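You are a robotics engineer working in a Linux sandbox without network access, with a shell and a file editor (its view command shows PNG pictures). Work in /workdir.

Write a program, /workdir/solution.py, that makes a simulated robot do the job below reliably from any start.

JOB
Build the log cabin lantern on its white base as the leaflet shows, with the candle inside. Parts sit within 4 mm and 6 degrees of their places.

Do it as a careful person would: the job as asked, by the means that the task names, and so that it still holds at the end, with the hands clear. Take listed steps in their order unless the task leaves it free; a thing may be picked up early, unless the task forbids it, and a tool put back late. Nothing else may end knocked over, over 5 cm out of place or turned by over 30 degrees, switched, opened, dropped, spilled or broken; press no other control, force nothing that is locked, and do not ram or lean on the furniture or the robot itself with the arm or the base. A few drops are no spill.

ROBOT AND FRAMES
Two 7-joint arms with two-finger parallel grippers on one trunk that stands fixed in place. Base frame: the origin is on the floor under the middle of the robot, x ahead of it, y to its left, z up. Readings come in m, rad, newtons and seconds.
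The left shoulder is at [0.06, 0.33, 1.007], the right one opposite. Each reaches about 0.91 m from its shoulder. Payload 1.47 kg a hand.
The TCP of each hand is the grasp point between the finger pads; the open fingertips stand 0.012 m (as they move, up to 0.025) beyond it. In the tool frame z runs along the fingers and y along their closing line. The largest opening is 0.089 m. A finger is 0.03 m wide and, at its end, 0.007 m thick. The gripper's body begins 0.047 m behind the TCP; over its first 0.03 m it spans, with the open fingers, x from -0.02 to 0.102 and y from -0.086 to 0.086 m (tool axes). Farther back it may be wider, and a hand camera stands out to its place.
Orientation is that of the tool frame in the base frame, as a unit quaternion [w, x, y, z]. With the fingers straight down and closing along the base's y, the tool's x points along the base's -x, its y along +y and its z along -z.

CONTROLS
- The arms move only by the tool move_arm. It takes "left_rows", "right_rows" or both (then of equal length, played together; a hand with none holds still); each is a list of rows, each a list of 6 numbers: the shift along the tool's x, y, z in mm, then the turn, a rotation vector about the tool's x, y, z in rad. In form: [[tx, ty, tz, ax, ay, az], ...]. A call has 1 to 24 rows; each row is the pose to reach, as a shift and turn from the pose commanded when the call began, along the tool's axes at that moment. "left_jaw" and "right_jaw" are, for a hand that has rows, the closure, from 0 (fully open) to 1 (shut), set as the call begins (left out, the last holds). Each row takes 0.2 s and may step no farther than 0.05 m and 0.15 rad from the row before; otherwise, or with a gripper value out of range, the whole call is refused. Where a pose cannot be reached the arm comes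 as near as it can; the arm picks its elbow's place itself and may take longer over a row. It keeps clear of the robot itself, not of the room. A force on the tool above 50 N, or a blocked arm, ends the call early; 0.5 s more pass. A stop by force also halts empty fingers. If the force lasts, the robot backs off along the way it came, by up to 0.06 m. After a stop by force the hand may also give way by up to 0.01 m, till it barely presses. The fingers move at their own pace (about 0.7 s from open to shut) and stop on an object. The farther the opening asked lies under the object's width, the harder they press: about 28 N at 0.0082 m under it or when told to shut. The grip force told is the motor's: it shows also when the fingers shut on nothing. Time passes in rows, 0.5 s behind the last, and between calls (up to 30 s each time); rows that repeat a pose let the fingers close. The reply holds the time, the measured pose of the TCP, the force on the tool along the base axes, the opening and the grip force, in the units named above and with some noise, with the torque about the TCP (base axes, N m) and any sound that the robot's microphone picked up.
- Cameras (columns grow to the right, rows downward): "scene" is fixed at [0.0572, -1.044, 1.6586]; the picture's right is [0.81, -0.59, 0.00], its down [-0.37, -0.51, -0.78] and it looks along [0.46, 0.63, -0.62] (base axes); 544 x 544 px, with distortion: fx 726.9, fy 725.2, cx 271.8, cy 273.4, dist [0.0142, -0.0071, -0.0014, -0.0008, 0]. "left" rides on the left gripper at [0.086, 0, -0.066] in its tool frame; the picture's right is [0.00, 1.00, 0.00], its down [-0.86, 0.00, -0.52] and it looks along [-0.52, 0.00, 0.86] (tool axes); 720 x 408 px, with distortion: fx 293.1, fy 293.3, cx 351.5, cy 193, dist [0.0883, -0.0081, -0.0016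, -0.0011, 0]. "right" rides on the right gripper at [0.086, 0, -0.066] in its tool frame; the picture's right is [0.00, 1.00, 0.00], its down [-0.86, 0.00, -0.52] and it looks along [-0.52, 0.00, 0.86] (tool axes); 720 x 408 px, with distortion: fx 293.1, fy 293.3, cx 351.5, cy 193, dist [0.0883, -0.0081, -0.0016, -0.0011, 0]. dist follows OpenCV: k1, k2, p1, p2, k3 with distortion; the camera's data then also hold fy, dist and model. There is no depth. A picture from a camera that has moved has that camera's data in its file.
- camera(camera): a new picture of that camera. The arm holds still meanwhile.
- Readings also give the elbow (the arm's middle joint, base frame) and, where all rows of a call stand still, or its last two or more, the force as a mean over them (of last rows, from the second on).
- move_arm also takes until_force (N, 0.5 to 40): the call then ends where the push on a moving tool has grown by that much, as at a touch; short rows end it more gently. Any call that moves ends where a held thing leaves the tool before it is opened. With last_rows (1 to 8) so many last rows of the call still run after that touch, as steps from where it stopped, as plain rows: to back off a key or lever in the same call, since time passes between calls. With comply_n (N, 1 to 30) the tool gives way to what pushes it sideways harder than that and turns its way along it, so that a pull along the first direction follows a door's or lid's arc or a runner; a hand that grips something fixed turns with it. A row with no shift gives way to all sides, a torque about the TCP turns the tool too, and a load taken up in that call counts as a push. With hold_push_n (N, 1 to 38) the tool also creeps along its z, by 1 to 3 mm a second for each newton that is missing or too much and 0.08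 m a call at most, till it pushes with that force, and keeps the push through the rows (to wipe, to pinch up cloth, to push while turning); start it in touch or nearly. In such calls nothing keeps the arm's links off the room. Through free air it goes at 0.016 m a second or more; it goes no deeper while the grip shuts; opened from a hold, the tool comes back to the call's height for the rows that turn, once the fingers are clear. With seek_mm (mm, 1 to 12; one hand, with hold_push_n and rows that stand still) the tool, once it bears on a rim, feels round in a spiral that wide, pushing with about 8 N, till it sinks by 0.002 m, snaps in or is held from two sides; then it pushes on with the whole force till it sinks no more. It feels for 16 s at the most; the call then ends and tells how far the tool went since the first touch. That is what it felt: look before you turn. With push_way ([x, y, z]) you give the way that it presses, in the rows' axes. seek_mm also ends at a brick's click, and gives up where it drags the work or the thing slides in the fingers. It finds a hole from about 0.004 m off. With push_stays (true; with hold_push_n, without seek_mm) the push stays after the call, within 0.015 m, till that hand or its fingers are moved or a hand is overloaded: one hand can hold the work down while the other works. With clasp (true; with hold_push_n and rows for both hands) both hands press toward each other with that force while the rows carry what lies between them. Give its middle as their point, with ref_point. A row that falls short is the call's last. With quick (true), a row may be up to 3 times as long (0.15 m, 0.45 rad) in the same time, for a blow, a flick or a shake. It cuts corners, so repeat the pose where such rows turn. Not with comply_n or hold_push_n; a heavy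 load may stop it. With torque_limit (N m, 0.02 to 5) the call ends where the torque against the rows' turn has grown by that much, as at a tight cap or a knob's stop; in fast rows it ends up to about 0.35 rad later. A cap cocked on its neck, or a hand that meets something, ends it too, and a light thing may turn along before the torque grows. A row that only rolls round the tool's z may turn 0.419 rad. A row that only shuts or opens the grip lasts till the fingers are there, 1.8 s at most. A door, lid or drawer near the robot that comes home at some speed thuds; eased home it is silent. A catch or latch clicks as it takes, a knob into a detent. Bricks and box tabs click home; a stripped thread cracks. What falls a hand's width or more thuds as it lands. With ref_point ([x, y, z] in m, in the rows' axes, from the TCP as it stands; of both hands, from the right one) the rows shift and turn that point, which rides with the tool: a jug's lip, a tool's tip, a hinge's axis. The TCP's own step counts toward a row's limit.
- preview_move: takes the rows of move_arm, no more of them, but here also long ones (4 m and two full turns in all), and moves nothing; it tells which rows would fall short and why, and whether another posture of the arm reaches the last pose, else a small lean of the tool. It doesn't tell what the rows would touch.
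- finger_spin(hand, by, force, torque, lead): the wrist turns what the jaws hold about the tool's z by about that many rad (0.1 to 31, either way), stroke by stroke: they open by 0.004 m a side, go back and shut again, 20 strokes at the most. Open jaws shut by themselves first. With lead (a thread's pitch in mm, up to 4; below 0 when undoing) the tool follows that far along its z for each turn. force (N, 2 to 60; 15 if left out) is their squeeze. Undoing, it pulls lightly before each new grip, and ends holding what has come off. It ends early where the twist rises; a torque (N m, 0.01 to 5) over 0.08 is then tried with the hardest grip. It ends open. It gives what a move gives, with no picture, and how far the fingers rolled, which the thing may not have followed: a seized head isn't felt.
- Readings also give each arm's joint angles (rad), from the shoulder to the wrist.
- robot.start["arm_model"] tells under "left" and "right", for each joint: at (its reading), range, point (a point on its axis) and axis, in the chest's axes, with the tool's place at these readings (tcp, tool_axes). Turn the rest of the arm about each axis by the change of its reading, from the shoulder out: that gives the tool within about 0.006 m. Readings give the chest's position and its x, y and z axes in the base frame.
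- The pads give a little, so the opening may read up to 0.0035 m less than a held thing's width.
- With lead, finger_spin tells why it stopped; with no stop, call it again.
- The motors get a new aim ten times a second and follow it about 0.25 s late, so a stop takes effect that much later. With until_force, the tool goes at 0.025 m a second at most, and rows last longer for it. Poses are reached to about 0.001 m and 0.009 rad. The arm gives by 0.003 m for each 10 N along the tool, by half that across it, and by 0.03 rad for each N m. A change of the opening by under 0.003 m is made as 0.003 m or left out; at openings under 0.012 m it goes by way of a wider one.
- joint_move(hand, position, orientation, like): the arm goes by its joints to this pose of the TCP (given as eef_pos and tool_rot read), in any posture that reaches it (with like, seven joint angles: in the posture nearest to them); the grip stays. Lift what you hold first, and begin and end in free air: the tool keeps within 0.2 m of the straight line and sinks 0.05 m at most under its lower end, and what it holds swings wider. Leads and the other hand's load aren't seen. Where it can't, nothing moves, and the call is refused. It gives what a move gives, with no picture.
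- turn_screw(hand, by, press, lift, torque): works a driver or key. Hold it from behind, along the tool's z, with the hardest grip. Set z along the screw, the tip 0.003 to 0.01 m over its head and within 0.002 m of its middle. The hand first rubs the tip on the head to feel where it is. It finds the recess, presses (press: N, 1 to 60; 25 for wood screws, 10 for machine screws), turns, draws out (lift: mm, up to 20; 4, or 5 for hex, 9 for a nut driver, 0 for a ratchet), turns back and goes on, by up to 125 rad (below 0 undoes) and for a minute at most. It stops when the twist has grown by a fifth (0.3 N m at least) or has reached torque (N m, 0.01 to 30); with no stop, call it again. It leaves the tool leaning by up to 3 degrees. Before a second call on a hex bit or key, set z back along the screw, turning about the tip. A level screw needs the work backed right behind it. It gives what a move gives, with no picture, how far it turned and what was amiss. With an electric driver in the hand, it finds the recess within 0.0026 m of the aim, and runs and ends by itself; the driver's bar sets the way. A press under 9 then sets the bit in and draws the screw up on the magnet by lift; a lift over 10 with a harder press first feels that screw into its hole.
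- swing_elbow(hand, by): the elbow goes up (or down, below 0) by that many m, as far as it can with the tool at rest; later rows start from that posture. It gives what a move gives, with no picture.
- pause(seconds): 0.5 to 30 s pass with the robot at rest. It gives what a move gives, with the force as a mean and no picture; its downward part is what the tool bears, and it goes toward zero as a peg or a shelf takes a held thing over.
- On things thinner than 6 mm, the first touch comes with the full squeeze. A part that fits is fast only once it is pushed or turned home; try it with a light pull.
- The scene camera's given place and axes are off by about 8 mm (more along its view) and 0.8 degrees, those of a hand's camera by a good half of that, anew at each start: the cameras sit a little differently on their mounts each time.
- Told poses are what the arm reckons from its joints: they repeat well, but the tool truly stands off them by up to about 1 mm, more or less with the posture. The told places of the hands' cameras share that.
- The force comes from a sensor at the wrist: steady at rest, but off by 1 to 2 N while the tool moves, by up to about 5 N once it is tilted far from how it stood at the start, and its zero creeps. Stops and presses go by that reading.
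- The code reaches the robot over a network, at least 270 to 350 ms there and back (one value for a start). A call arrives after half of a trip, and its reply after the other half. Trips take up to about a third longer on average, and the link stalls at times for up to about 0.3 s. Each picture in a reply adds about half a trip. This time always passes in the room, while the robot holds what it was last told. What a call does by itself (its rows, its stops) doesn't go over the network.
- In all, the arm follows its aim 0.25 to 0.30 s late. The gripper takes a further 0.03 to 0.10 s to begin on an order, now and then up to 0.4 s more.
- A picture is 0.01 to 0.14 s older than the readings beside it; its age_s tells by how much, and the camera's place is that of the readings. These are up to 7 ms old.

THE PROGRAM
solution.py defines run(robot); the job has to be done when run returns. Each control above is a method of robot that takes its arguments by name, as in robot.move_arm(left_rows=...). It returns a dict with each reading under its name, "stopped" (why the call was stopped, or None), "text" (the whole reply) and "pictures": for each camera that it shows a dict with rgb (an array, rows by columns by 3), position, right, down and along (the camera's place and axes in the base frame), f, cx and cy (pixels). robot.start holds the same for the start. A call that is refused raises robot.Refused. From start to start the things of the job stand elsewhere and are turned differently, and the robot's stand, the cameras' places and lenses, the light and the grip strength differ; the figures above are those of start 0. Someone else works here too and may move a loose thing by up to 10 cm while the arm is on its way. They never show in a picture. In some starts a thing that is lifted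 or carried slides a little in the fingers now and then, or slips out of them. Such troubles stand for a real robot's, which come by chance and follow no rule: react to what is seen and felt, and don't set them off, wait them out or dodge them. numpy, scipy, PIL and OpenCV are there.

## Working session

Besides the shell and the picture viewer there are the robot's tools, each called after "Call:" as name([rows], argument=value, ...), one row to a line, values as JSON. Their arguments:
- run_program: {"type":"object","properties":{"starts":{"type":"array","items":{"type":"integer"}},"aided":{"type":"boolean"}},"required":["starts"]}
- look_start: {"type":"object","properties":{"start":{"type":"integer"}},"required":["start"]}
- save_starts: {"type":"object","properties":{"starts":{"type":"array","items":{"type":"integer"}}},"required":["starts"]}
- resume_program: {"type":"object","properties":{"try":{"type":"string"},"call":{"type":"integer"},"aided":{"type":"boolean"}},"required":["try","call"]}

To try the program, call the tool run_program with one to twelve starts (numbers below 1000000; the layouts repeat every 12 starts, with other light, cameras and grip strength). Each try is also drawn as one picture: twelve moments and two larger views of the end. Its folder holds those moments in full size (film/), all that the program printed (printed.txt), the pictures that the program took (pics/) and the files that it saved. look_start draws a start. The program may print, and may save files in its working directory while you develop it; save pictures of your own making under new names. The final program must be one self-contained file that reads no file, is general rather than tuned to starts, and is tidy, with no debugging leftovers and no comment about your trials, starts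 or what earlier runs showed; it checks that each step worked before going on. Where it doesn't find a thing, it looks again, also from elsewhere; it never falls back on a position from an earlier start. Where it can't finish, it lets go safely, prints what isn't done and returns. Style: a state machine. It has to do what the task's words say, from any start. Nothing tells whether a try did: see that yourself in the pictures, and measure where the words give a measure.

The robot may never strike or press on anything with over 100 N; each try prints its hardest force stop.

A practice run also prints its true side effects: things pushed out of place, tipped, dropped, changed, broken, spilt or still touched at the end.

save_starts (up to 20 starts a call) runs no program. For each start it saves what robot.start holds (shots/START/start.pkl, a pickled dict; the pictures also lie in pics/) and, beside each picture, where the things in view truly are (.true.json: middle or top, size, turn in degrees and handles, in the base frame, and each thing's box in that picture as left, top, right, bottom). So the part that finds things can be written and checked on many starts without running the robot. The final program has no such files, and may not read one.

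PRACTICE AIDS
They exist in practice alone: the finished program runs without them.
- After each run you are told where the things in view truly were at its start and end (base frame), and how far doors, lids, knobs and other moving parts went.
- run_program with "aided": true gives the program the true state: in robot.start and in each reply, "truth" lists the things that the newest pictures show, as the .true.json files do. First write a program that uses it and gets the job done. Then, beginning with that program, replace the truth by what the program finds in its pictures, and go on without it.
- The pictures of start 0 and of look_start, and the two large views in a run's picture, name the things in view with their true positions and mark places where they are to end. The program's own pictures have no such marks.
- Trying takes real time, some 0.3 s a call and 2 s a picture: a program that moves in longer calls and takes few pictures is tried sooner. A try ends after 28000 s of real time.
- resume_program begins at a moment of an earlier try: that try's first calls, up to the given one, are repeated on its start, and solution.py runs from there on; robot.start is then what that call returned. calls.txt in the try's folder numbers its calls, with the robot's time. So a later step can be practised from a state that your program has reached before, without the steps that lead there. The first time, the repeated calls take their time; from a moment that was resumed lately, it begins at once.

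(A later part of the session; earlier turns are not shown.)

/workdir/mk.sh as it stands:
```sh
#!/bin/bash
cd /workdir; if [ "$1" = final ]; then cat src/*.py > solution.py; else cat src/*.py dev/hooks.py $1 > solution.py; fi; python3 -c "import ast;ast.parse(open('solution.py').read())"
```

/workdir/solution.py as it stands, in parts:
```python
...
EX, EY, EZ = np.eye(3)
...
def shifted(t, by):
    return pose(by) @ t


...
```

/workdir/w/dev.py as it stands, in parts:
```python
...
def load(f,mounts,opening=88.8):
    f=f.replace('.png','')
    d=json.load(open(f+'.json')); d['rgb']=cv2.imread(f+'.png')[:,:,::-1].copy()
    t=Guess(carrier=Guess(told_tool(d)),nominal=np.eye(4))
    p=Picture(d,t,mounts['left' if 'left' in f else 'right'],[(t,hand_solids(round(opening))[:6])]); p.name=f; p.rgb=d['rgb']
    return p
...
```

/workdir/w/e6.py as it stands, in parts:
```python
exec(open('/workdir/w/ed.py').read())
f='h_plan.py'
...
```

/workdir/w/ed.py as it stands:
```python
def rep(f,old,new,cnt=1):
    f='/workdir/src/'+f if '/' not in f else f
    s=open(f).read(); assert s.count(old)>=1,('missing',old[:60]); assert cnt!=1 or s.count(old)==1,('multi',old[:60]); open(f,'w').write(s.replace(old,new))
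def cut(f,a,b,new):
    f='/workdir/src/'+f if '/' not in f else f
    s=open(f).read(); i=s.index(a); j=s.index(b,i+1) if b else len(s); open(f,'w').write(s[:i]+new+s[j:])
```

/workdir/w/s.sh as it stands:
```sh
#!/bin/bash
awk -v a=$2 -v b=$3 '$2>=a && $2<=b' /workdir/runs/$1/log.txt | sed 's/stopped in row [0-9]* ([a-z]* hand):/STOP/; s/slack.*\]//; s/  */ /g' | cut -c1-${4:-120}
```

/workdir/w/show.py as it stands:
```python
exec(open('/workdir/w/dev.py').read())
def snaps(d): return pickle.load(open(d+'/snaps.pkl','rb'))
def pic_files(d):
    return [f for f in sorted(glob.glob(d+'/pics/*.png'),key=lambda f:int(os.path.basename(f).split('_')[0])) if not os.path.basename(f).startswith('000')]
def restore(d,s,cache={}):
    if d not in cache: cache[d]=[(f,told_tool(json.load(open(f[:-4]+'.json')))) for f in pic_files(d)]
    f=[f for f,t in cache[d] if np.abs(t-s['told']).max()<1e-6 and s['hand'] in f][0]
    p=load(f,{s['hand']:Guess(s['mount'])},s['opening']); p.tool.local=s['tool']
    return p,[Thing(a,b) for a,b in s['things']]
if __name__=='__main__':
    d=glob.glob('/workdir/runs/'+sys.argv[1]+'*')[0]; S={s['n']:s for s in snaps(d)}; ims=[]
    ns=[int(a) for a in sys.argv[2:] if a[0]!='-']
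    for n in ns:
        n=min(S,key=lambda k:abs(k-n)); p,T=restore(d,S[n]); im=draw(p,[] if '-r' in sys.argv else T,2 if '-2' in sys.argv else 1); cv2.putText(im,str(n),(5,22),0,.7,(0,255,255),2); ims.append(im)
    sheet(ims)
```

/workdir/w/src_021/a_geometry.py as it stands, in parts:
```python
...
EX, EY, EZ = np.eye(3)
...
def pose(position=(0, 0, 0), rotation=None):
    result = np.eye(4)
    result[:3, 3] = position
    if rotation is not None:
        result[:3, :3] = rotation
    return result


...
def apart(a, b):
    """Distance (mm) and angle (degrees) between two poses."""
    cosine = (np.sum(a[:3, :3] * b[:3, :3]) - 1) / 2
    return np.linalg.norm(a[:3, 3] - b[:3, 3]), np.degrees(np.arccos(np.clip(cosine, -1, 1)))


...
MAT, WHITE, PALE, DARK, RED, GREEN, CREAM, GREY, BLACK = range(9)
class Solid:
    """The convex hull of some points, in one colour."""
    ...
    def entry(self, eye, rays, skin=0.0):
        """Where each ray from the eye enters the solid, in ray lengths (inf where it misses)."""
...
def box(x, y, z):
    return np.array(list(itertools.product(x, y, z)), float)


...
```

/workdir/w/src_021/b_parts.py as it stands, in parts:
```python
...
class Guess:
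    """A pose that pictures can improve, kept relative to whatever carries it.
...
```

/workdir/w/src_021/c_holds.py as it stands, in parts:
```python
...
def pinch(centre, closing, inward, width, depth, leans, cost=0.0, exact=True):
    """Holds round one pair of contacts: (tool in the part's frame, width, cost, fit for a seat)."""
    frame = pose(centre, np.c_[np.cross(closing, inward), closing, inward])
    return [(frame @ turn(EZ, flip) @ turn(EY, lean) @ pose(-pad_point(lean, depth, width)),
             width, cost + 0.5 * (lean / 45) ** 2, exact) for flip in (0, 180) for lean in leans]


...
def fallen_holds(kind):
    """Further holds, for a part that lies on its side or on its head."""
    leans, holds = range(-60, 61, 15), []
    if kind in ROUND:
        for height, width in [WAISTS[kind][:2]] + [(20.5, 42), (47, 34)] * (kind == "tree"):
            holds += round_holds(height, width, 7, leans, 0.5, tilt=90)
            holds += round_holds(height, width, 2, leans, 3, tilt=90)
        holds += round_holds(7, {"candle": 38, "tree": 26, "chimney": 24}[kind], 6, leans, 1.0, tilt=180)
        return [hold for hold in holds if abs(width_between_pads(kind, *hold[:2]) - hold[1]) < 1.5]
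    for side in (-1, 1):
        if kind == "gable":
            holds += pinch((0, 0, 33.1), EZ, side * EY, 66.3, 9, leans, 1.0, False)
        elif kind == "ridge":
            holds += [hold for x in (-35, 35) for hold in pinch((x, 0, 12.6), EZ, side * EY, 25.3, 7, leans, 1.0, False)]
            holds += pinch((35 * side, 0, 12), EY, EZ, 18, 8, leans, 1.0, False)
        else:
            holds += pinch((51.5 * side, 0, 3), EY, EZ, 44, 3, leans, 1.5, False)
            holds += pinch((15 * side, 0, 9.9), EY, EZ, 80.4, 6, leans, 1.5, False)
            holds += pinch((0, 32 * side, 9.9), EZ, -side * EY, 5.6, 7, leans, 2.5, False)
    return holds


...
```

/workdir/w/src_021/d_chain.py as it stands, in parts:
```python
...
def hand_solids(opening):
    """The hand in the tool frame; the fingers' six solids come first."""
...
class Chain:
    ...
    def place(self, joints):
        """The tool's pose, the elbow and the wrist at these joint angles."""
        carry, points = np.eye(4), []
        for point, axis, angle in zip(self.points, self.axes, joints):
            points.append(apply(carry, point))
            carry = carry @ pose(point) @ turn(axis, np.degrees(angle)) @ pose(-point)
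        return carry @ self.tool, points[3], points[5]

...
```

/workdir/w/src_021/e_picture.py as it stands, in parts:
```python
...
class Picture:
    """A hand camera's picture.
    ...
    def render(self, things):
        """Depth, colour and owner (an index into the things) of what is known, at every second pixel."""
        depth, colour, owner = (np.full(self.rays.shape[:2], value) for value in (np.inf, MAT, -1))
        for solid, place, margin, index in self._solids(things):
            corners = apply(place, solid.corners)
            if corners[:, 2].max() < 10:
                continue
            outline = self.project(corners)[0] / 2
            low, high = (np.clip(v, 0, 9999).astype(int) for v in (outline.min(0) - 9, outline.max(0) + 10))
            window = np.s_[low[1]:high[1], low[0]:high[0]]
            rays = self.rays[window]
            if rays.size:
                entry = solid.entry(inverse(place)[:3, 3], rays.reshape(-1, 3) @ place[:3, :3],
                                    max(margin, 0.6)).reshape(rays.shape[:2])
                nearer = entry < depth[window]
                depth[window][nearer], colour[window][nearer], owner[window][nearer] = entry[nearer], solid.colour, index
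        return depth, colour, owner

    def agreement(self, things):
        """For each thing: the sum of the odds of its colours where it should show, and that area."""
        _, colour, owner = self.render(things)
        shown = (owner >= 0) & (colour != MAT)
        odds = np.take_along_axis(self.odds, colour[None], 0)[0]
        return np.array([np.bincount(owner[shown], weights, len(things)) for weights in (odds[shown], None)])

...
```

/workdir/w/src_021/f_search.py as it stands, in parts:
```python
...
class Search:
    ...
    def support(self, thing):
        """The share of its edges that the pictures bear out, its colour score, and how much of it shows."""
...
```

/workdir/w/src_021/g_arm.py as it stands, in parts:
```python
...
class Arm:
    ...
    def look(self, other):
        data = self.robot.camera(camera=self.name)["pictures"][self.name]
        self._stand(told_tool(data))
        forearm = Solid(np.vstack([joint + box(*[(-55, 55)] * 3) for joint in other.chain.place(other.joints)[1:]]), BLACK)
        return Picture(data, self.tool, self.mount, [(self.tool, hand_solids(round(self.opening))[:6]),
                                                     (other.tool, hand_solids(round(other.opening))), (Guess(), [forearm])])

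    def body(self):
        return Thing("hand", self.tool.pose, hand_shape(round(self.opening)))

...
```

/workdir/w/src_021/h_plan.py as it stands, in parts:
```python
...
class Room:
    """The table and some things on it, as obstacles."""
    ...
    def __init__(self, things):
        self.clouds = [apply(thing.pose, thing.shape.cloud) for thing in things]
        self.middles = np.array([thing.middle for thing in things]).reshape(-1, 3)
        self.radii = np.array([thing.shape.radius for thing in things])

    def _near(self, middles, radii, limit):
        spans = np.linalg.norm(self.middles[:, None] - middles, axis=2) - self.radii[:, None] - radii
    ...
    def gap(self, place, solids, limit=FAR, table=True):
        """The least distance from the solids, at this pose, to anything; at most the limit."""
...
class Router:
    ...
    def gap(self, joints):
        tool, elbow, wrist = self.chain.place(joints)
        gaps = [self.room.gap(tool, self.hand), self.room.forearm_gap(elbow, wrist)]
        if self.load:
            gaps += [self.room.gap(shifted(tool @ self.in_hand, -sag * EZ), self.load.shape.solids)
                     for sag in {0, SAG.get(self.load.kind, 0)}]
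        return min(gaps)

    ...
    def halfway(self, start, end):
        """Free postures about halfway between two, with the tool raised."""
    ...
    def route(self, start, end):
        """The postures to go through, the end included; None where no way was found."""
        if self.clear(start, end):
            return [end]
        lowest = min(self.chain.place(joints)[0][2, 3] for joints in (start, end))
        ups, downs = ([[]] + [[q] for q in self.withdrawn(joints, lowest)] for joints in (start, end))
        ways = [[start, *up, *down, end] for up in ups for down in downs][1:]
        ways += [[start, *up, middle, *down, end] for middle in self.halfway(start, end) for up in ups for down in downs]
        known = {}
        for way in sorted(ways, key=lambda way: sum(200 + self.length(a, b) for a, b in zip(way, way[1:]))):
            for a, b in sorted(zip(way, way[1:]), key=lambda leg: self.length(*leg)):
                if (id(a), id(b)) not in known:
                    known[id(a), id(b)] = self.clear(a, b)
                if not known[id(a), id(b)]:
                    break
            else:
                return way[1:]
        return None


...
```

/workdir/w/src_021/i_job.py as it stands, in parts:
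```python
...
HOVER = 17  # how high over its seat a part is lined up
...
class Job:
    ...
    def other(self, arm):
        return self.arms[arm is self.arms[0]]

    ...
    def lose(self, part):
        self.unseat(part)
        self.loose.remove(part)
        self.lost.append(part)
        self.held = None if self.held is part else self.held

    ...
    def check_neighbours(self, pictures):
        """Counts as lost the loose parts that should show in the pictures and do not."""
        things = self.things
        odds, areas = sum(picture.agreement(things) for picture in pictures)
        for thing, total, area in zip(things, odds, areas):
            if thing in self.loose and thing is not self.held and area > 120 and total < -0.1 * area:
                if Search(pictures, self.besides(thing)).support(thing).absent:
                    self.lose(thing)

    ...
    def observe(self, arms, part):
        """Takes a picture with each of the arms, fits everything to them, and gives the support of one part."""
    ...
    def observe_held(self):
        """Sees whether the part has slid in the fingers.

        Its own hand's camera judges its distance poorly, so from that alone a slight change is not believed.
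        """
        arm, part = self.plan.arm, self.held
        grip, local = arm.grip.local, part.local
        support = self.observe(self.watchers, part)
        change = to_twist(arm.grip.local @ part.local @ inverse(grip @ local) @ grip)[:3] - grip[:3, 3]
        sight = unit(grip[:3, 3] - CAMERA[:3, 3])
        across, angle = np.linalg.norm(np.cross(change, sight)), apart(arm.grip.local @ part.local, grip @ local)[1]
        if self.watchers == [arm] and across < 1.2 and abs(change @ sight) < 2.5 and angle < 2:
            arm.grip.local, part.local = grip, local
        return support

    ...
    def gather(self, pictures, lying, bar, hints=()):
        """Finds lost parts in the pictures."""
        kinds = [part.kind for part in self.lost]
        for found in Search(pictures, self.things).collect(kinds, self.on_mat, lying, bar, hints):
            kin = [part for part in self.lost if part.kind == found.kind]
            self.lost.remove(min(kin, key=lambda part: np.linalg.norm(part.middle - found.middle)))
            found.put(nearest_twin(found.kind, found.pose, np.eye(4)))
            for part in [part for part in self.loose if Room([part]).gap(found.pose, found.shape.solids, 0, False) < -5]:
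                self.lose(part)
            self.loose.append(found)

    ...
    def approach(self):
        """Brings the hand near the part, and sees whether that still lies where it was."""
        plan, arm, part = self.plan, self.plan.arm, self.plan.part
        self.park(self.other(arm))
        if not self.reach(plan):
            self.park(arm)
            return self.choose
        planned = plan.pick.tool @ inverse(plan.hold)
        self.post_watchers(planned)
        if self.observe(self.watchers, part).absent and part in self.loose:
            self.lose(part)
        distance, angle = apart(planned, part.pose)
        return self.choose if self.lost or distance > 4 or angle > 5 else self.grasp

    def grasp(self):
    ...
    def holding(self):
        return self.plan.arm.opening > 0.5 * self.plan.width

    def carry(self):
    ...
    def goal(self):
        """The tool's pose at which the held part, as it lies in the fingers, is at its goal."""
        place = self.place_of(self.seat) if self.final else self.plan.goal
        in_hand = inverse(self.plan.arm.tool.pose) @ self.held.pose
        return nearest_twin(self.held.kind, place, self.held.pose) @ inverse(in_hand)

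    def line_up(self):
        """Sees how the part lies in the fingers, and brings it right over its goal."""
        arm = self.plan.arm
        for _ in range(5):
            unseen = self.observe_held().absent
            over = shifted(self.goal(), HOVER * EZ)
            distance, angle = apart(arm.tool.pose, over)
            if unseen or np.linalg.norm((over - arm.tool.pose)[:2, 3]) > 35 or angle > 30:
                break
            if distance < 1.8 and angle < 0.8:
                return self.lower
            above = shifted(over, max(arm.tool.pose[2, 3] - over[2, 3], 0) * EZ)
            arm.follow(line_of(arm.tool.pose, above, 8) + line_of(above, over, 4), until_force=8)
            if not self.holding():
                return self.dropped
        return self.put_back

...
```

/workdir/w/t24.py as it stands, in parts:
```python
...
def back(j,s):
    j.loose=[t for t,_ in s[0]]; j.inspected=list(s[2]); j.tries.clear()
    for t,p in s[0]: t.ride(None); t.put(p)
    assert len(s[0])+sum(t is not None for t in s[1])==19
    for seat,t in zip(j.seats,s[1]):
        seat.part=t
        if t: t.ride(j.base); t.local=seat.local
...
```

View /workdir/w/a.png

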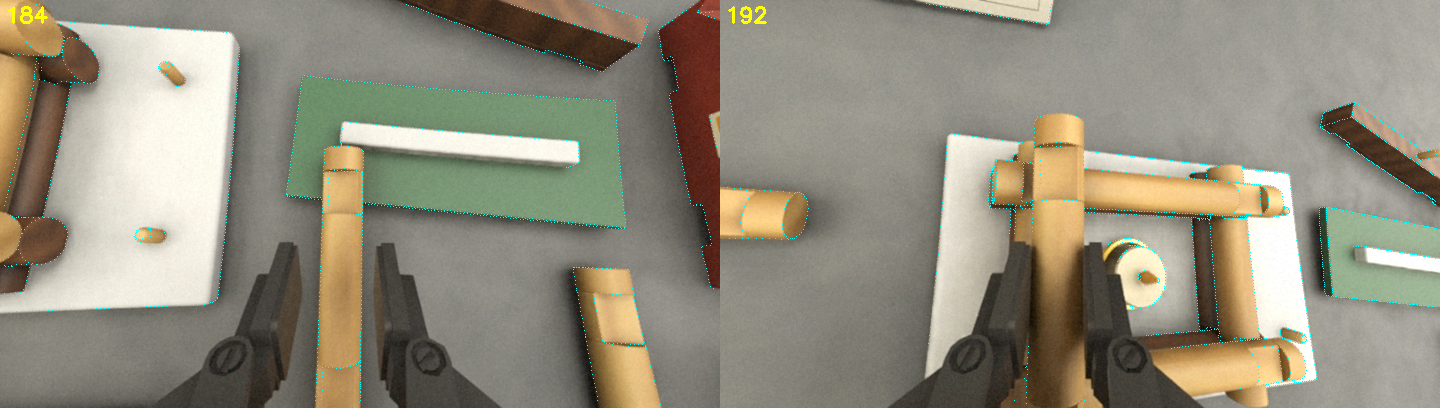

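```bash
cd /workdir && cat w/ed.py && cat > w/e1.py <<'EOF'
exec(open('/workdir/w/ed.py').read())
rep('i_job','''        if self.observe(self.watchers, part).absent and part in self.loose:
            self.lose(part)
        distance, angle = apart(planned, part.pose)
        return self.choose if self.lost or distance > 4 or angle > 5 else self.grasp
''','''        support = self.observe(self.watchers, part)
        distance, angle = apart(planned, part.pose)
        moved = distance > 4 or angle > 5
        if part in self.loose and (support.absent or (moved and support.edges < 0.45)):
            self.lose(part)
        return self.choose if self.lost or moved else self.grasp
''')
rep('i_job','''        odds, areas = sum(picture.agreement(things) for picture in pictures)
''','''        middles = np.array([thing.middle for thing in things])
        odds, areas = sum(picture.agreement(things) * (np.linalg.norm(middles - picture.pose[:3, 3], axis=1) < 550)
                          for picture in pictures)
''')
rep('i_job','''        for _ in range(5):
            unseen = self.observe_held().absent
''','''        for _ in range(5):
            unseen = abs(arm.opening - self.plan.width) > 5 or self.observe_held().absent
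''')
EOF
python3 w/e1.py; grep -h "LINE_UP" -B1 runs/02[01]*/log.txt | grep -o "w[0-9.]* *$" | sort | uniq -c | sort -k2 | awk '{printf "%s:%s ",$2,$1}'
```

```text
def rep(f,old,new,cnt=1):
    f='/workdir/src/'+f if '/' not in f else f
    s=open(f).read(); assert s.count(old)>=1,('missing',old[:60]); assert cnt!=1 or s.count(old)==1,('multi',old[:60]); open(f,'w').write(s.replace(old,new))
def cut(f,a,b,new):
    f='/workdir/src/'+f if '/' not in f else f
    s=open(f).read(); i=s.index(a); j=s.index(b,i+1) if b else len(s); open(f,'w').write(s[:i]+new+s[j:])
w13.9:4 w14.0:24 w17.9:5 w18.0:3 w18.1:2 w21.5:6 w21.8:10 w22.2:8 w22.3:8 w22.4:15 w22.6:37 w22.7:62 w22.8:50 w22.9:22 w23.0:1 w23.1:2 w23.2:6 w25.5:1 w27.5:1 w27.6:4 w28.0:2 w28.1:3 w28.3:2 w28.8:1 w28.9:1 w31.1:2 w31.2:6 w31.3:1 w33.1:1 w33.2:1 w33.5:5 w33.6:8 w33.7:1 w33.9:7 w34.0:4 w34.1:1 w37.1:1 w37.2:1 w37.3:2 w37.4:5 w37.6:1 w37.7:2 w37.9:1 w38.0:1 w38.1:2 w7.9:3 w8.0:4 w8.1:4 w8.2:3 w88.8:3 w88.9:2 Traceback (most recent call last):
  File "/workdir/w/e1.py", line 2, in <module>
    rep('i_job','''        if self.observe(self.watchers, part).absent and part in self.loose:
    ~~~^^^^^^^^^^^^^^^^^^^^^^^^^^^^^^^^^^^^^^^^^^^^^^^^^^^^^^^^^^^^^^^^^^^^^^^^^^^^^^^^^^^^^^^
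                self.lose(part)
                ^^^^^^^^^^^^^^^
    ...<7 lines>...
            return self.choose if self.lost or moved else self.grasp
            ^^^^^^^^^^^^^^^^^^^^^^^^^^^^^^^^^^^^^^^^^^^^^^^^^^^^^^^^
    ''')
    ^^^^
  File "<string>", line 3, in rep
FileNotFoundError: [Errno 2] No such file or directory: '/workdir/src/i_job'
```

```bash
cd /workdir && sed -i "s/rep('i_job',/rep('i_job.py',/" w/e1.py && python3 w/e1.py; grep -h "DROPPED" -B1 runs/0[12]*/log.txt | grep -v "DROPPED\|^--" | sed 's/  */ /g; s/.*F \[[^]]*\]//' | cut -c1-70 | sort | uniq -c | sort -rn | head -30
```

```text
      3  w58.9 
      3  w0.0 stopped in row 6 (left hand): the held thing left the tool; the 
      3  w0.0 stopped (right hand): the held thing left the tool; the commande
      2  w52.0 
      2  w43.9 
      1  w64.4 heard: thud
      1  w64.1 heard: thud
      1  w57.9 
      1  w52.8 
      1  w52.5 
      1  w52.4 
      1  w52.0 heard: thud
      1  w51.9 heard: thud, thud, thud
      1  w51.9 
      1  w51.8 
      1  w44.1 
      1  w38.1 heard: thud
      1  w38.1 
      1  w38.0 
      1  w0.0 stopped in row 6 (right hand): the held thing left the tool; the
      1  w0.0 stopped (left hand): the held thing left the tool; the commanded
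```

```bash
cd /workdir && cat > w/e2.py <<'EOF'
exec(open('/workdir/w/ed.py').read())
rep('i_job.py','''        return self.plan.arm.opening > 0.5 * self.plan.width
''','''        return self.plan.arm.opening > 2.5
''')
rep('i_job.py','''            unseen = abs(arm.opening - self.plan.width) > 5 or self.observe_held().absent
            over = shifted(self.goal(), HOVER * EZ)
            distance, angle = apart(arm.tool.pose, over)
            if unseen or np.linalg.norm((over - arm.tool.pose)[:2, 3]) > 35 or angle > 30:
                break
''','''            if abs(arm.opening - self.plan.width) > 5 or self.observe_held().absent:
                break
            over = shifted(self.goal(), HOVER * EZ)
            distance, angle = apart(arm.tool.pose, over)
            if np.linalg.norm((over - arm.tool.pose)[:2, 3]) > 35 or angle > 30:
                break
''')
rep('i_job.py','''        """Sees how the part lies in the fingers, and brings it right over its goal."""
''','''        """Sees how the part lies in the fingers, and brings it right over its goal.
        One that has slid too far is put back."""
''')
EOF
python3 w/e2.py; ./mk.sh final; awk 'length>120{print FILENAME": "FNR": "length}' src/*.py; python3 -m pyflakes solution.py 2>&1 | head; python3 - <<'EOF'
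import ast,re,collections
s=open('/workdir/solution.py').read(); t=ast.parse(s)
names=[n.name for n in ast.walk(t) if isinstance(n,(ast.FunctionDef,ast.ClassDef))]+[x.id for n in t.body if isinstance(n,ast.Assign) for tg in n.targets for x in ast.walk(tg) if isinstance(x,ast.Name)]
print([n for n in set(names) if len(re.findall(r'\b'+n+r'\b',s))<2])
EOF
```

```text
src/c_holds.py: 132: 121
src/e_picture.py: 146: 121
src/g_arm.py: 73: 123
src/g_arm.py: 75: 124
src/h_plan.py: 107: 121
src/i_job.py: 337: 121
python3.13: No module named pyflakes
[]
```

```bash
cd /workdir && cat > w/e3.py <<'EOF'
exec(open('/workdir/w/ed.py').read())
rep('c_holds.py','''            holds += [hold for x in (-35, 35) for hold in pinch((x, 0, 12.6), EZ, side * EY, 25.3, 7, leans, 1.0, False)]
''','''            for x in (-35, 35):
                holds += pinch((x, 0, 12.6), EZ, side * EY, 25.3, 7, leans, 1.0, False)
''')
rep('e_picture.py','''                depth[window][nearer], colour[window][nearer], owner[window][nearer] = entry[nearer], solid.colour, index
''','''                depth[window][nearer] = entry[nearer]
                colour[window][nearer], owner[window][nearer] = solid.colour, index
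''')
cut('g_arm.py','''        forearm = Solid(np.vstack(''','''    def body(self)''','''        joints = other.chain.place(other.joints)[1:]
        forearm = Solid(np.vstack([joint + box(*[(-55, 55)] * 3) for joint in joints]), BLACK)
        in_view = [(self.tool, hand_solids(round(self.opening))[:6]),
                   (other.tool, hand_solids(round(other.opening))), (Guess(), [forearm])]
        return Picture(data, self.tool, self.mount, in_view)

''')
rep('h_plan.py','''        ways += [[start, *up, middle, *down, end] for middle in self.halfway(start, end) for up in ups for down in downs]
''','''        ways += [[start, *up, middle, *down, end]
                 for middle in self.halfway(start, end) for up in ups for down in downs]
''')
rep('i_job.py','''            for part in [part for part in self.loose if Room([part]).gap(found.pose, found.shape.solids, 0, False) < -5]:
                self.lose(part)
''','''            for part in list(self.loose):
                if Room([part]).gap(found.pose, found.shape.solids, 0, False) < -5:
                    self.lose(part)
''')
EOF
python3 w/e3.py; sed 's/CHAOS_P/lambda job: 0.22/' dev/chaos.py > w/chaos_a.py; ./mk.sh w/chaos_a.py; awk 'length>120{print FILENAME": "FNR": "length}' src/*.py
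```

```text
(no output)
```

Call:
run_program(starts=[0,1,2,3,4,5])

```text
start 0: the program ran to its end; ended at 874 s after 370 calls; force stops 0; side effects: none; picture: runs/022_start0/film.png
truly, at the start (base frame, m): cabin base middle [0.71, -0.048, 0.755], turned -88.0 degrees; battery candle middle [0.553, 0.07, 0.758], turned -73.0 degrees; long dark log middle [0.65, 0.216, 0.751], turned -95.0 degrees; long dark log middle [0.792, 0.249, 0.751], turned -91.0 degrees; short log middle [0.579, -0.231, 0.751], turned -1.0 degrees; short log middle [0.583, -0.29, 0.751], turned -2.0 degrees; long pale log middle [0.534, 0.221, 0.751], turned -83.0 degrees; long pale log middle [0.702, 0.228, 0.751], turned -89.0 degrees; short log middle [0.594, -0.353, 0.751], turned 10.0 degrees; short log middle [0.584, -0.41, 0.751], turned -1.0 degrees; long pale log middle [0.589, 0.235, 0.751], turned -90.0 degrees; long pale log middle [0.747, 0.216, 0.751], turned -89.0 degrees; gable middle [0.643, 0.364, 0.773], turned 3.0 degrees; gable middle [0.766, -0.523, 0.773], turned 20.0 degrees; ridge beam middle [0.918, -0.34, 0.76], turned -83.0 degrees; roof board middle [0.542, -0.084, 0.751], turned -88.0 degrees
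truly, at the end (base frame, m): cabin base middle [0.71, -0.048, 0.755], turned -88.0 degrees; battery candle middle [0.709, -0.022, 0.774], turned -72.0 degrees; long dark log middle [0.759, -0.022, 0.767], turned -88.0 degrees; long dark log middle [0.659, -0.024, 0.767], turned -88.0 degrees; short log middle [0.707, 0.047, 0.778], turned 1.0 degrees; short log middle [0.711, -0.093, 0.8], turned 1.0 degrees; long pale log middle [0.761, -0.013, 0.816], turned -89.0 degrees; long pale log middle [0.702, 0.228, 0.751], turned -89.0 degrees; short log middle [0.707, 0.048, 0.8], turned 2.0 degrees; short log middle [0.711, -0.093, 0.778], turned 1.0 degrees; long pale log middle [0.759, -0.022, 0.789], turned -88.0 degrees; long pale log middle [0.659, -0.024, 0.789], turned -89.0 degrees; gable middle [0.643, 0.364, 0.773], turned 3.0 degrees; gable middle [0.766, -0.523, 0.773], turned 20.0 degrees; ridge beam middle [0.918, -0.34, 0.76], turned -83.0 degrees; roof board middle [0.542, -0.084, 0.751], turned -89.0 degrees
Stopped: not found: pale log
Not in place: pale log, pale log, gable, gable, ridge, board, board, tree, tree, chimney

start 1: the program ran to its end; ended at 1826 s after 772 calls; force stops 0; side effects: none; picture: runs/022_start1/film.png
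truly, at the start (base frame, m): cabin base middle [0.712, -0.046, 0.755], turned -88.0 degrees; battery candle middle [0.528, 0.075, 0.758], turned -75.0 degrees; long dark log middle [0.637, 0.249, 0.751], turned -86.0 degrees; long dark log middle [0.81, 0.249, 0.751], turned -88.0 degrees; short log middle [0.592, -0.239, 0.751], turned -6.0 degrees; short log middle [0.579, -0.299, 0.751], turned 5.0 degrees; long pale log middle [0.539, 0.228, 0.751], turned -97.0 degrees; long pale log middle [0.697, 0.219, 0.751], turned -86.0 degrees; short log middle [0.589, -0.354, 0.751], turned 1.0 degrees; short log middle [0.595, -0.401, 0.751], turned -4.0 degrees; long pale log middle [0.589, 0.235, 0.751], turned -90.0 degrees; long pale log middle [0.75, 0.236, 0.751], turned -94.0 degrees; gable middle [0.642, 0.386, 0.773], turned 0.0 degrees; gable middle [0.803, -0.509, 0.773], turned -20.0 degrees; ridge beam middle [0.886, -0.344, 0.76], turned -106.0 degrees; roof board middle [0.548, -0.078, 0.751], turned -93.0 degrees
truly, at the end (base frame, m): cabin base middle [0.712, -0.046, 0.755], turned -88.0 degrees; battery candle middle [0.711, -0.022, 0.774], turned -95.0 degrees; long dark log middle [0.762, -0.02, 0.767], turned -88.0 degrees; long dark log middle [0.661, -0.023, 0.767], turned -88.0 degrees; short log middle [0.709, 0.049, 0.778], turned 2.0 degrees; long pale log middle [0.761, -0.02, 0.81], turned -87.0 degrees; long pale log middle [0.662, -0.023, 0.789], turned -88.0 degrees; short log middle [0.709, 0.049, 0.8], turned 2.0 degrees; long pale log middle [0.661, -0.023, 0.81], turned -88.0 degrees; long pale log middle [0.762, -0.019, 0.789], turned -88.0 degrees; gable middle [0.708, 0.049, 0.844], turned 2.0 degrees; gable middle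 [0.714, -0.092, 0.844], turned 2.0 degrees; ridge beam middle [0.712, -0.022, 0.881], turned -88.0 degrees; roof board middle [0.663, -0.024, 0.857], turned -88.0 degrees; roof board middle [0.759, -0.02, 0.857], turned -88.0 degrees; chimney middle [0.712, -0.022, 0.905], turned -99.0 degrees
The lantern is built.

start 2: the program ran to its end; ended at 968 s after 365 calls; force stops 0; side effects: cab log1a on the floor; picture: runs/022_start2/film.png
truly, at the start (base frame, m): cabin base middle [0.726, -0.054, 0.755], turned -89.0 degrees; battery candle middle [0.583, 0.059, 0.758], turned -90.0 degrees; long dark log middle [0.639, 0.21, 0.751], turned -96.0 degrees; long dark log middle [0.807, 0.208, 0.751], turned -89.0 degrees; short log middle [0.582, -0.236, 0.751], turned 4.0 degrees; short log middle [0.579, -0.308, 0.751], turned -1.0 degrees; long pale log middle [0.522, 0.244, 0.751], turned -83.0 degrees; long pale log middle [0.709, 0.222, 0.751], turned -91.0 degrees; short log middle [0.6, -0.35, 0.751], turned 0.0 degrees; short log middle [0.593, -0.419, 0.751], turned 1.0 degrees; long pale log middle [0.586, 0.248, 0.751], turned -88.0 degrees; long pale log middle [0.755, 0.249, 0.751], turned -91.0 degrees; gable middle [0.629, 0.396, 0.773], turned -17.0 degrees; gable middle [0.746, -0.498, 0.773], turned -1.0 degrees; ridge beam middle [0.845, -0.361, 0.76], turned -112.0 degrees; roof board middle [0.553, -0.086, 0.751], turned -90.0 degrees
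truly, at the end (base frame, m): cabin base middle [0.726, -0.054, 0.755], turned -89.0 degrees; battery candle middle [0.725, -0.03, 0.774], turned 1.0 degrees; long dark log middle [0.775, -0.029, 0.767], turned -89.0 degrees; long dark log middle [0.675, -0.03, 0.767], turned -89.0 degrees; short log middle [0.543, 0.136, 0.011], turned 172.0 degrees; short log middle [0.724, 0.041, 0.778], turned 1.0 degrees; long pale log middle [0.493, 0.241, 0.751], turned -83.0 degrees; long pale log middle [0.676, -0.03, 0.789], turned -89.0 degrees; short log middle [0.727, -0.1, 0.778], turned 1.0 degrees; short log middle [0.724, 0.04, 0.8], turned 1.0 degrees; long pale log middle [0.776, -0.028, 0.789], turned -89.0 degrees; long pale log middle [0.755, 0.249, 0.751], turned -91.0 degrees; gable middle [0.629, 0.396, 0.773], turned -17.0 degrees; gable middle [0.746, -0.498, 0.773], turned -1.0 degrees; ridge beam middle [0.845, -0.361, 0.76], turned -112.0 degrees; roof board middle [0.553, -0.086, 0.751], turned -90.0 degrees
Stopped: not found: short log
Not in place: short log, pale log, pale log, gable, gable, ridge, board, board, tree, tree, chimney

start 3: the program ran to its end; ended at 1608 s after 702 calls; force stops 0; side effects: none; picture: runs/022_start3/film.png
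truly, at the start (base frame, m): cabin base middle [0.712, -0.029, 0.755], turned -92.0 degrees; battery candle middle [0.564, 0.051, 0.758], turned -84.0 degrees; long dark log middle [0.643, 0.235, 0.751], turned -90.0 degrees; long dark log middle [0.807, 0.247, 0.751], turned -95.0 degrees; short log middle [0.6, -0.24, 0.751], turned 0.0 degrees; short log middle [0.591, -0.295, 0.751], turned -11.0 degrees; long pale log middle [0.547, 0.216, 0.751], turned -92.0 degrees; long pale log middle [0.7, 0.232, 0.751], turned -83.0 degrees; short log middle [0.582, -0.359, 0.751], turned -5.0 degrees; short log middle [0.597, -0.413, 0.751], turned -4.0 degrees; long pale log middle [0.589, 0.235, 0.751], turned -90.0 degrees; long pale log middle [0.751, 0.235, 0.751], turned -90.0 degrees; gable middle [0.585, 0.39, 0.773], turned 16.0 degrees; gable middle [0.858, -0.496, 0.773], turned -16.0 degrees; ridge beam middle [0.881, -0.338, 0.76], turned -81.0 degrees; roof board middle [0.556, -0.101, 0.751], turned -92.0 degrees
truly, at the end (base frame, m): cabin base middle [0.712, -0.029, 0.755], turned -92.0 degrees; long dark log middle [0.763, -0.006, 0.767], turned -93.0 degrees; long dark log middle [0.663, -0.002, 0.767], turned -92.0 degrees; short log middle [0.716, 0.066, 0.778], turned -2.0 degrees; short log middle [0.71, -0.075, 0.8], turned -3.0 degrees; long pale log middle [0.763, -0.007, 0.789], turned -93.0 degrees; long pale log middle [0.663, -0.003, 0.81], turned -93.0 degrees; short log middle [0.71, -0.074, 0.778], turned -2.0 degrees; short log middle [0.716, 0.065, 0.8], turned -3.0 degrees; long pale log middle [0.763, -0.007, 0.81], turned -93.0 degrees; long pale log middle [0.663, -0.002, 0.789], turned -93.0 degrees; gable middle [0.717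, 0.066, 0.844], turned -3.0 degrees; gable middle [0.71, -0.075, 0.844], turned -3.0 degrees; ridge beam middle [0.714, -0.004, 0.881], turned -93.0 degrees; roof board middle [0.665, -0.002, 0.857], turned -93.0 degrees; roof board middle [0.762, -0.007, 0.857], turned -93.0 degrees
Stopped: not found: chimney
Not in place: tree, chimney

start 4: the program ran to its end; ended at 1394 s after 616 calls; force stops 0; side effects: none; picture: runs/022_start4/film.png
truly, at the start (base frame, m): cabin base middle [0.717, -0.036, 0.755], turned -91.0 degrees; battery candle middle [0.53, 0.078, 0.758], turned -102.0 degrees; long dark log middle [0.653, 0.235, 0.751], turned -87.0 degrees; long dark log middle [0.822, 0.265, 0.751], turned -82.0 degrees; short log middle [0.601, -0.228, 0.751], turned 9.0 degrees; short log middle [0.575, -0.28, 0.751], turned 1.0 degrees; long pale log middle [0.546, 0.215, 0.751], turned -92.0 degrees; long pale log middle [0.706, 0.234, 0.751], turned -90.0 degrees; short log middle [0.6, -0.338, 0.751], turned 12.0 degrees; short log middle [0.596, -0.405, 0.751], turned -3.0 degrees; long pale log middle [0.597, 0.237, 0.751], turned -95.0 degrees; long pale log middle [0.751, 0.235, 0.751], turned -90.0 degrees; gable middle [0.606, 0.37, 0.773], turned -4.0 degrees; gable middle [0.843, -0.51, 0.773], turned -11.0 degrees; ridge beam middle [0.916, -0.255, 0.76], turned -109.0 degrees; roof board middle [0.551, -0.084, 0.751], turned -90.0 degrees
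truly, at the end (base frame, m): cabin base middle [0.717, -0.036, 0.755], turned -91.0 degrees; battery candle middle [0.718, -0.011, 0.774], turned -104.0 degrees; long dark log middle [0.768, -0.012, 0.767], turned -91.0 degrees; long dark log middle [0.668, -0.009, 0.767], turned -91.0 degrees; short log middle [0.721, 0.059, 0.778], turned -1.0 degrees; short log middle [0.717, -0.081, 0.778], turned -1.0 degrees; long pale log middle [0.769, -0.012, 0.789], turned -91.0 degrees; long pale log middle [0.768, -0.012, 0.81], turned -91.0 degrees; short log middle [0.718, -0.081, 0.8], turned -1.0 degrees; short log middle [0.72, 0.059, 0.8], turned -1.0 degrees; long pale log middle [0.668, -0.01, 0.81], turned -91.0 degrees; long pale log middle [0.669, -0.01, 0.789], turned -91.0 degrees; gable middle [0.719, 0.06, 0.844], turned -1.0 degrees; gable middle [0.717, -0.081, 0.844], turned -1.0 degrees; ridge beam middle [0.718, -0.011, 0.881], turned 89.0 degrees; roof board middle [0.767, -0.011, 0.857], turned -91.0 degrees
The lantern is built.

start 5: the program ran to its end; ended at 1686 s after 710 calls; force stops 0; side effects: none; picture: runs/022_start5/film.png
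truly, at the start (base frame, m): cabin base middle [0.716, -0.031, 0.755], turned -87.0 degrees; battery candle middle [0.586, 0.087, 0.758], turned -88.0 degrees; long dark log middle [0.646, 0.253, 0.751], turned -85.0 degrees; long dark log middle [0.816, 0.274, 0.751], turned -92.0 degrees; short log middle [0.6, -0.24, 0.751], turned 0.0 degrees; short log middle [0.575, -0.302, 0.751], turned 2.0 degrees; long pale log middle [0.532, 0.245, 0.751], turned -101.0 degrees; long pale log middle [0.697, 0.235, 0.751], turned -90.0 degrees; short log middle [0.606, -0.36, 0.751], turned -4.0 degrees; short log middle [0.606, -0.407, 0.751], turned -3.0 degrees; long pale log middle [0.593, 0.24, 0.751], turned -87.0 degrees; long pale log middle [0.745, 0.239, 0.751], turned -90.0 degrees; gable middle [0.603, 0.399, 0.773], turned -14.0 degrees; gable middle [0.763, -0.511, 0.773], turned -18.0 degrees; ridge beam middle [0.918, -0.303, 0.76], turned -56.0 degrees; roof board middle [0.559, -0.103, 0.751], turned -84.0 degrees
truly, at the end (base frame, m): cabin base middle [0.716, -0.031, 0.755], turned -88.0 degrees; long dark log middle [0.766, -0.004, 0.767], turned -88.0 degrees; long dark log middle [0.666, -0.009, 0.767], turned -88.0 degrees; short log middle [0.712, 0.063, 0.778], turned 3.0 degrees; short log middle [0.719, -0.076, 0.778], turned 3.0 degrees; long pale log middle [0.766, -0.004, 0.81], turned -87.0 degrees; long pale log middle [0.766, -0.005, 0.789], turned -87.0 degrees; short log middle [0.713, 0.063, 0.8], turned 3.0 degrees; long pale log middle [0.666, -0.009, 0.81], turned -87.0 degrees; long pale log middle [0.666, -0.009, 0.789], turned 93.0 degrees; gable middle [0.712, 0.063, 0.844], turned 2.0 degrees; gable middle [0.719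, -0.076, 0.844], turned 3.0 degrees; ridge beam middle [0.716, -0.006, 0.881], turned -87.0 degrees; roof board middle [0.667, -0.008, 0.857], turned -87.0 degrees; roof board middle [0.764, -0.004, 0.857], turned -87.0 degrees; chimney middle [0.716, -0.005, 0.905], turned -98.0 degrees
The lantern is built.
```

```bash
cd /workdir; for s in 0 1 2 3 4 5; do echo == $s; grep -h "CHAOS\|gather.*array\|lose\|PUT_BACK\|HAND_OVER\|STAGE\|BAD" runs/022_start$s/log.txt | sed 's/array//g; s/  */ /g' | cut -c1-130 | tail -n +2 | grep -v "plan ridge\|plan board"; done | head -150
```

```text
== 0
 204 91 CHAOS short log [ 649.2 -174.4 813.3]
 208 94 lose short log [ 648.4 -171.5 816.2]
 246 109 gather upright [('short log', ([ 582.6, -317. , 751.6]), ([ 0. , -0.8, 0.6]), 'e0.73 c0.89')]
 246 109 lose short log [ 582. -291.6 739.8]
 246 109 gather upright [('short log', ([ 644.5, -252. , 750.7]), ([ 0., -0., 1.]), 'e0.69 c0.86')]
 271 117 CHAOS short log [717.9 5.1 816.9]
 275 120 lose short log [717.4 10.1 830.7]
 312 136 gather piled [('short log', ([708.6, 4.5, 783.2]), ([ 0., -0., 1.]), 'e0.74 c0.90')]
 502 224 CHAOS short log [720. 15.5 837.1]
 506 227 lose short log [731.6 15.3 835.2]
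 542 243 gather piled [('short log', ([731.6, 14.5, 810.3]), ([ 0., -0., 1.]), 'e0.75 c0.73')]
 660 295 CHAOS pale log [760.1 -22.7 850.6]
 664 298 lose pale log [760.6 -12.3 859. ]
== 1
 83 30 CHAOS candle [688.7 3.2 817.3]
 87 33 lose candle [683.7 5.8 816.9]
 124 48 gather piled [('candle', ([673.4, 12.1, 773.8]), ([0., 0., 1.]), 'e0.78 c0.81')]
 147 56 CHAOS candle [708.6 -19.4 814.7]
 152 59 lose candle [707.6 -9.7 810.1]
 191 75 gather piled [('candle', ([710.6, -21.4, 773.7]), ([-0., -0., 1.]), 'e0.71 c0.82')]
 266 106 lose dark log [811. 249.3 780.2]
 285 114 gather upright [('dark log', ([812.5, 260.6, 750.7]), ([-0., 0., 1.]), 'e0.66 c0.90')]
 308 124 CHAOS dark log [660. -23.2 820.2]
 312 127 lose dark log [661.4 -21.1 834.8]
 350 141 gather piled [('dark log', ([659.1, -23.8, 769.2]), ([ 0. , -0.2, 1. ]), 'e0.71 c0.74')]
 374 148 lose dark log [656.4 -24.4 798.7]
 411 163 gather piled [('dark log', ([660.5, -22.6, 766.6]), ([-0., 0., 1.]), 'e0.73 c0.71')]
 461 179 CHAOS short log [ 686.2 -128.2 822.6]
 465 182 lose short log [ 679.3 -135.1 829.7]
 498 196 gather piled [('short log', ([ 681.8, -135.6, 766.4]), ([0., 0., 1.]), 'e0.76 c0.90')]
 557 219 CHAOS short log [713.4 -92.3 817.4]
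 562 222 lose short log [720.4 -92.1 822.4]
 595 236 gather piled [('short log', ([719.8, -92.4, 783.2]), ([-0. , 0.1, 1. ]), 'e0.79 c0.93')]
 701 282 lose pale log [696.3 218.9 811. ]
 735 296 gather upright [('pale log', ([694.7, 217.4, 750.7]), ([0., 0., 1.]), 'e0.73 c0.95')]
 813 328 lose short log [ 735. -141.3 817.3]
 851 343 gather upright [('short log', ([ 774.7, -204.8, 751.1]), ([ 0. , -0.8, 0.6]), 'e0.69 c0.92')]
 874 351 CHAOS short log [723.1 1.7 840.1]
 878 354 lose short log [718.9 4.4 839.8]
 917 370 gather piled [('short log', ([720. , 5.1, 810.5]), ([0., 0., 1.]), 'e0.76 c0.74')]
1030 411 HAND_OVER
1253 519 CHAOS gable [ 800.4 -334. 875.2]
1257 522 lose gable [ 803.2 -326.1 860.3]
1315 548 gather piled [('gable', ([ 819.5, -274.9, 761.4]), ([ 0.2, -0.9, -0.3]), 'e0.87 c0.77')]
1349 556 HAND_OVER
== 2
 82 28 CHAOS candle [719.2 -22.1 813.5]
 87 31 lose candle [724.7 -23.8 801. ]
 167 64 gather piled [('candle', ([724.5, -28.8, 773.2]), ([ 0., -0., 1.]), 'e0.79 c0.76')]
 295 120 CHAOS short log [730.1 -21. 822.8]
 300 123 lose short log [726.3 -22.6 838.8]
 334 138 gather upright [('short log', ([730.1, 120.1, 751.1]), ([-0. , 1. , 0.1]), 'e0.66 c0.87')]
 470 201 CHAOS pale log [685.4 0.7 843.5]
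 474 204 lose pale log [682.3 -0.6 847.3]
 513 219 gather piled [('pale log', ([686.7, -2.8, 797.6]), ([0. , 0.2, 1. ]), 'e0.76 c0.77')]
 657 265 lose short log [728.9 130.3 749.4]
 692 281 gather upright [('short log', ([730. , 119.9, 751. ]), ([0. , 1. , 0.1]), 'e0.66 c0.91')]
 746 291 CHAOS short log [580.1 194.1 860.6]
 750 294 lose short log [575.5 207.5 875.6]
 794 310 lose pale log [519.3 244.9 739.8]
 794 310 gather fallen [('pale log', ([493. , 241.4, 751.5]), ([-0. , -0.6, 0.8]), 'e0.70 c0.96')]
== 3
 171 73 CHAOS dark log [664.2 -3.6 808.1]
 176 76 lose dark log [673. -3.2 812.8]
 260 109 gather piled [('dark log', ([663. , -4.1, 772.5]), ([ 0. , -1. , 0.1]), 'e0.77 c0.59')]
 307 117 HAND_OVER
 407 167 CHAOS short log [726.8 17. 812.9]
 411 170 lose short log [723.8 7.5 827. ]
 448 186 gather piled [('short log', ([725.3, 5.9, 788.4]), ([ 0., -0., 1.]), 'e0.76 c0.93')]
 511 211 CHAOS short log [ 697.4 -149.4 820.2]
 515 214 lose short log [ 697.5 -151.9 823.9]
 552 229 gather upright [('short log', ([ 707.2, -190.2, 750.9]), ([-0. , 0.6, 0.8]), 'e0.72 c0.94')]
 868 381 CHAOS gable [710.8 196.9 908.5]
 873 384 lose gable [712.2 196.2 892.8]
 912 399 gather upright [('gable', ([715. , 210.1, 772.7]), ([ 0., -0., 1.]), 'e0.75 c0.77')]
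1219 542 CHAOS board [ 557.8 -103.6 815.8]
1223 545 lose board [ 557. -104.7 819.5]
1264 561 gather upright [('board', ([ 554.1, -111.5, 750.9]), ([ 0., -0., 1.]), 'e0.60 c0.82')]
1374 612 CHAOS chimney [714. -4.9 955.1]
1378 615 lose chimney [720. -2.6 957.9]
== 4
 288 130 CHAOS pale log [598. 236. 811.4]
 292 133 lose pale log [599.7 238.1 809.3]
 318 142 gather upright [('pale log', ([617.5, 236.7, 751.4]), ([-0. , 0.8, 0.6]), 'e0.60 c0.87')]
 431 194 CHAOS short log [741.9 3.8 834.6]
 436 197 lose short log [739.9 1.9 835.4]
 474 213 gather piled [('short log', ([742.7, 2.6, 810.8]), ([0., 0., 1.]), 'e0.84 c0.79')]
 773 344 CHAOS ridge [ 687. -305.1 835.8]
 777 347 lose ridge [ 689.5 -303.9 830.6]
 834 373 gather piled [('ridge', ([ 635.6, -274.6, 748.6]), ([ 0., -1., 0.]), 'e0.61 c0.89')]
 883 383 HAND_OVER
1110 493 CHAOS board [ 724.8 -121.1 981.6]
1114 496 lose board [ 742.5 -123. 990.2]
1158 514 gather upright [('board', ([ 831. , -275.6, 751.2]), ([ 0., -0., 1.]), 'e0.71 c0.64')]
1298 579 CHAOS tree [ 674.7 -216.5 853. ]
1303 582 lose tree [ 666.9 -224.2 827.4]
1319 589 gather fallen [('tree', ([ 760.1, -272.9, 756.5]), ([ 0.2, 1. , -0.2]), 'e0.71 c0.77')]
== 5
 71 25 lose candle [526.2 79.3 739.9]
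 98 37 gather upright [('candle', ([517.4, 81.4, 758. ]), ([0., 0., 1.]), 'e0.80 c0.86')]
 169 71 CHAOS dark log [752.3 67.7 812.7]
 174 74 lose dark log [759.8 61.6 821.2]
 209 89 gather piled [('dark log', ([764. , 64.7, 772. ]), ([ 0., -0., 1.]), 'e0.78 c0.77')]
 312 135 CHAOS short log [725. -0.7 823.5]
 316 138 lose short log [718.1 -5.8 823. ]
 354 154 gather piled [('short log', ([738.5, -62.4, 787.6]), ([0.1, 1. , 0.1]), 'e0.69 c0.88')]
 419 177 CHAOS short log [719.1 -90.5 818.3]
 424 180 lose short log [710.2 -90. 826.6]
 458 194 gather piled [('short log', ([711.8, -90.8, 788. ]), ([-0., -0., 1.]), 'e0.81 c0.91')]
 569 245 CHAOS pale log [733.7 168.3 821.2]
 574 248 lose pale log [737.2 165.7 827.4]
 612 262 gather piled [('pale log', ([719.6, 179.8, 760.5]), ([-0.1, 1. , 0.1]), 'e0.65 c0.91')]
 710 297 PUT_BACK
 726 304 lose pale log [709.5 179.8 758.7]
 760 318 gather piled [('pale log', ([720.6, 179.9, 760.5]), ([-0.1, 1. , 0.1]), 'e0.62 c0.91')]
 834 333 lose pale log [709.6 178.5 799.5]
 872 347 gather piled [('pale log', ([720.4, 183.1, 760.2]), ([0.1, 1. , 0.1]), 'e0.65 c0.92')]
 986 394 CHAOS short log [ 708. -235.9 826.4]
 990 397 lose short log [ 714.7 -235.4 839. ]
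1003 404 gather upright [('short log', ([ 710.6, -194.9, 751. ]), ([0. , 1. , 0.1]), 'e0.65 c0.91')]
1033 411 lose short log [ 646.7 -176.4 865.5]
1075 426 gather upright [('short log', ([ 662. , -221.3, 751.1]), ([ 0. , -0.9, 0.4]), 'e0.69 c0.93')]
```

```bash
cd /workdir && w/s.sh 022_start0 295 370 170 | grep -v " join \| move " ; cat w/h.py; python3 - <<'EOF'
import pickle
for r in ('022_start0','022_start3'):
    S=pickle.load(open(f'/workdir/runs/{r}/snaps.pkl','rb')); print([s['n'] for s in S][-40:])
EOF
```

```text
 660 295 CHAOS pale log [760.1 -22.7 850.6]
 664 298 DROPPED
 664 298 lose pale log [760.6 -12.3 859. ]
 664 298 SEARCH
 705 316 gather upright []
 705 316 gather piled []
 705 316 gather fallen []
 705 316 gather piled []
 705 316 gather piled []
 705 316 gather upright []
 705 316 gather piled []
 705 316 gather fallen []
 705 316 gather piled []
 705 316 gather piled []
 759 335 gather upright []
 759 335 gather piled []
 759 335 gather fallen []
 759 335 gather piled []
 759 335 gather piled []
 759 335 gather upright []
 759 335 gather piled []
 759 335 gather fallen []
 759 335 gather piled []
 759 335 gather piled []
 804 353 gather upright []
 804 353 gather piled []
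 804 353 gather fallen []
 804 353 gather piled []
 804 353 gather piled []
 804 353 gather upright []
 804 353 gather piled []
 804 353 gather fallen []
 804 353 gather piled []
 804 353 gather piled []
 853 369 gather upright []
 853 369 gather piled []
 853 369 gather fallen []
 853 369 gather piled []
 853 369 gather piled []
 853 369 gather upright []
 853 369 gather piled []
 853 369 gather fallen []
 853 369 gather piled []
 853 369 gather piled []
 853 369 FINISH
exec(open('/workdir/w/show.py').read().split("if __name__")[0])
def case(run,ns):
    d=glob.glob('/workdir/runs/'+run+'*')[0]; S={}
    for s in snaps(d): S.setdefault(s['n'],s)
    pics=[]
    for n in ns:
        p,T=restore(d,S[n]); pics.append(p)
    for p in pics: p.read_colours(T)
    return pics,T
def st(s): return 'e%.2f c%.2f s%.2f'%(s.edges,s.colour,s.seen)
class R_:
    Refused=KeyError
def job_at(run,n):
    d=glob.glob('/workdir/runs/'+run+'*')[0]; k=int(d.split('start')[-1])%12
    r=R_(); r.start=pickle.load(open('/workdir/shots/%d/start.pkl'%k,'rb')); j=Job(r); s=pickle.load(open(d+'/state_%03d.pkl'%n,'rb'))
    j.base=Thing('base',s['base']); j.leaflet=Thing('leaflet',s['leaflet']); j.mat=s['mat']; j.loose=[Thing(*a) for a in s['loose']]; j.lost=[Thing(*a) for a in s['lost']]
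    for seat,l in zip(j.seats,s['seats']):
        if l is not None: seat.part=Thing(seat.kind,s['base']@l); seat.part.ride(j.base); seat.part.anchor()
    for a,m,q,t,o in zip(j.arms,s['mounts'],s['joints'],s['tools'],s['openings']): a.mount.local=m; a.joints=q; a._stand(t); a.opening=o
    j.inspected=j.seated
    return j
[243, 247, 252, 254, 258, 262, 268, 270, 278, 282, 286, 290, 301, 303, 306, 311, 313, 316, 320, 322, 324, 326, 329, 331, 333, 335, 338, 340, 342, 344, 347, 349, 351, 353, 355, 357, 360, 364, 366, 369]
[561, 565, 572, 574, 578, 582, 586, 591, 596, 598, 602, 606, 618, 621, 626, 630, 633, 638, 641, 644, 646, 648, 651, 654, 656, 658, 661, 664, 666, 668, 671, 674, 676, 678, 681, 684, 689, 692, 694, 699]
```

```bash
cd /workdir && python3 w/show.py 022_start0 301 303 306 316 && cp w/a.png w/b.png && python3 w/show.py 022_start3 618 621 626 630
```

```text
(no output)
```

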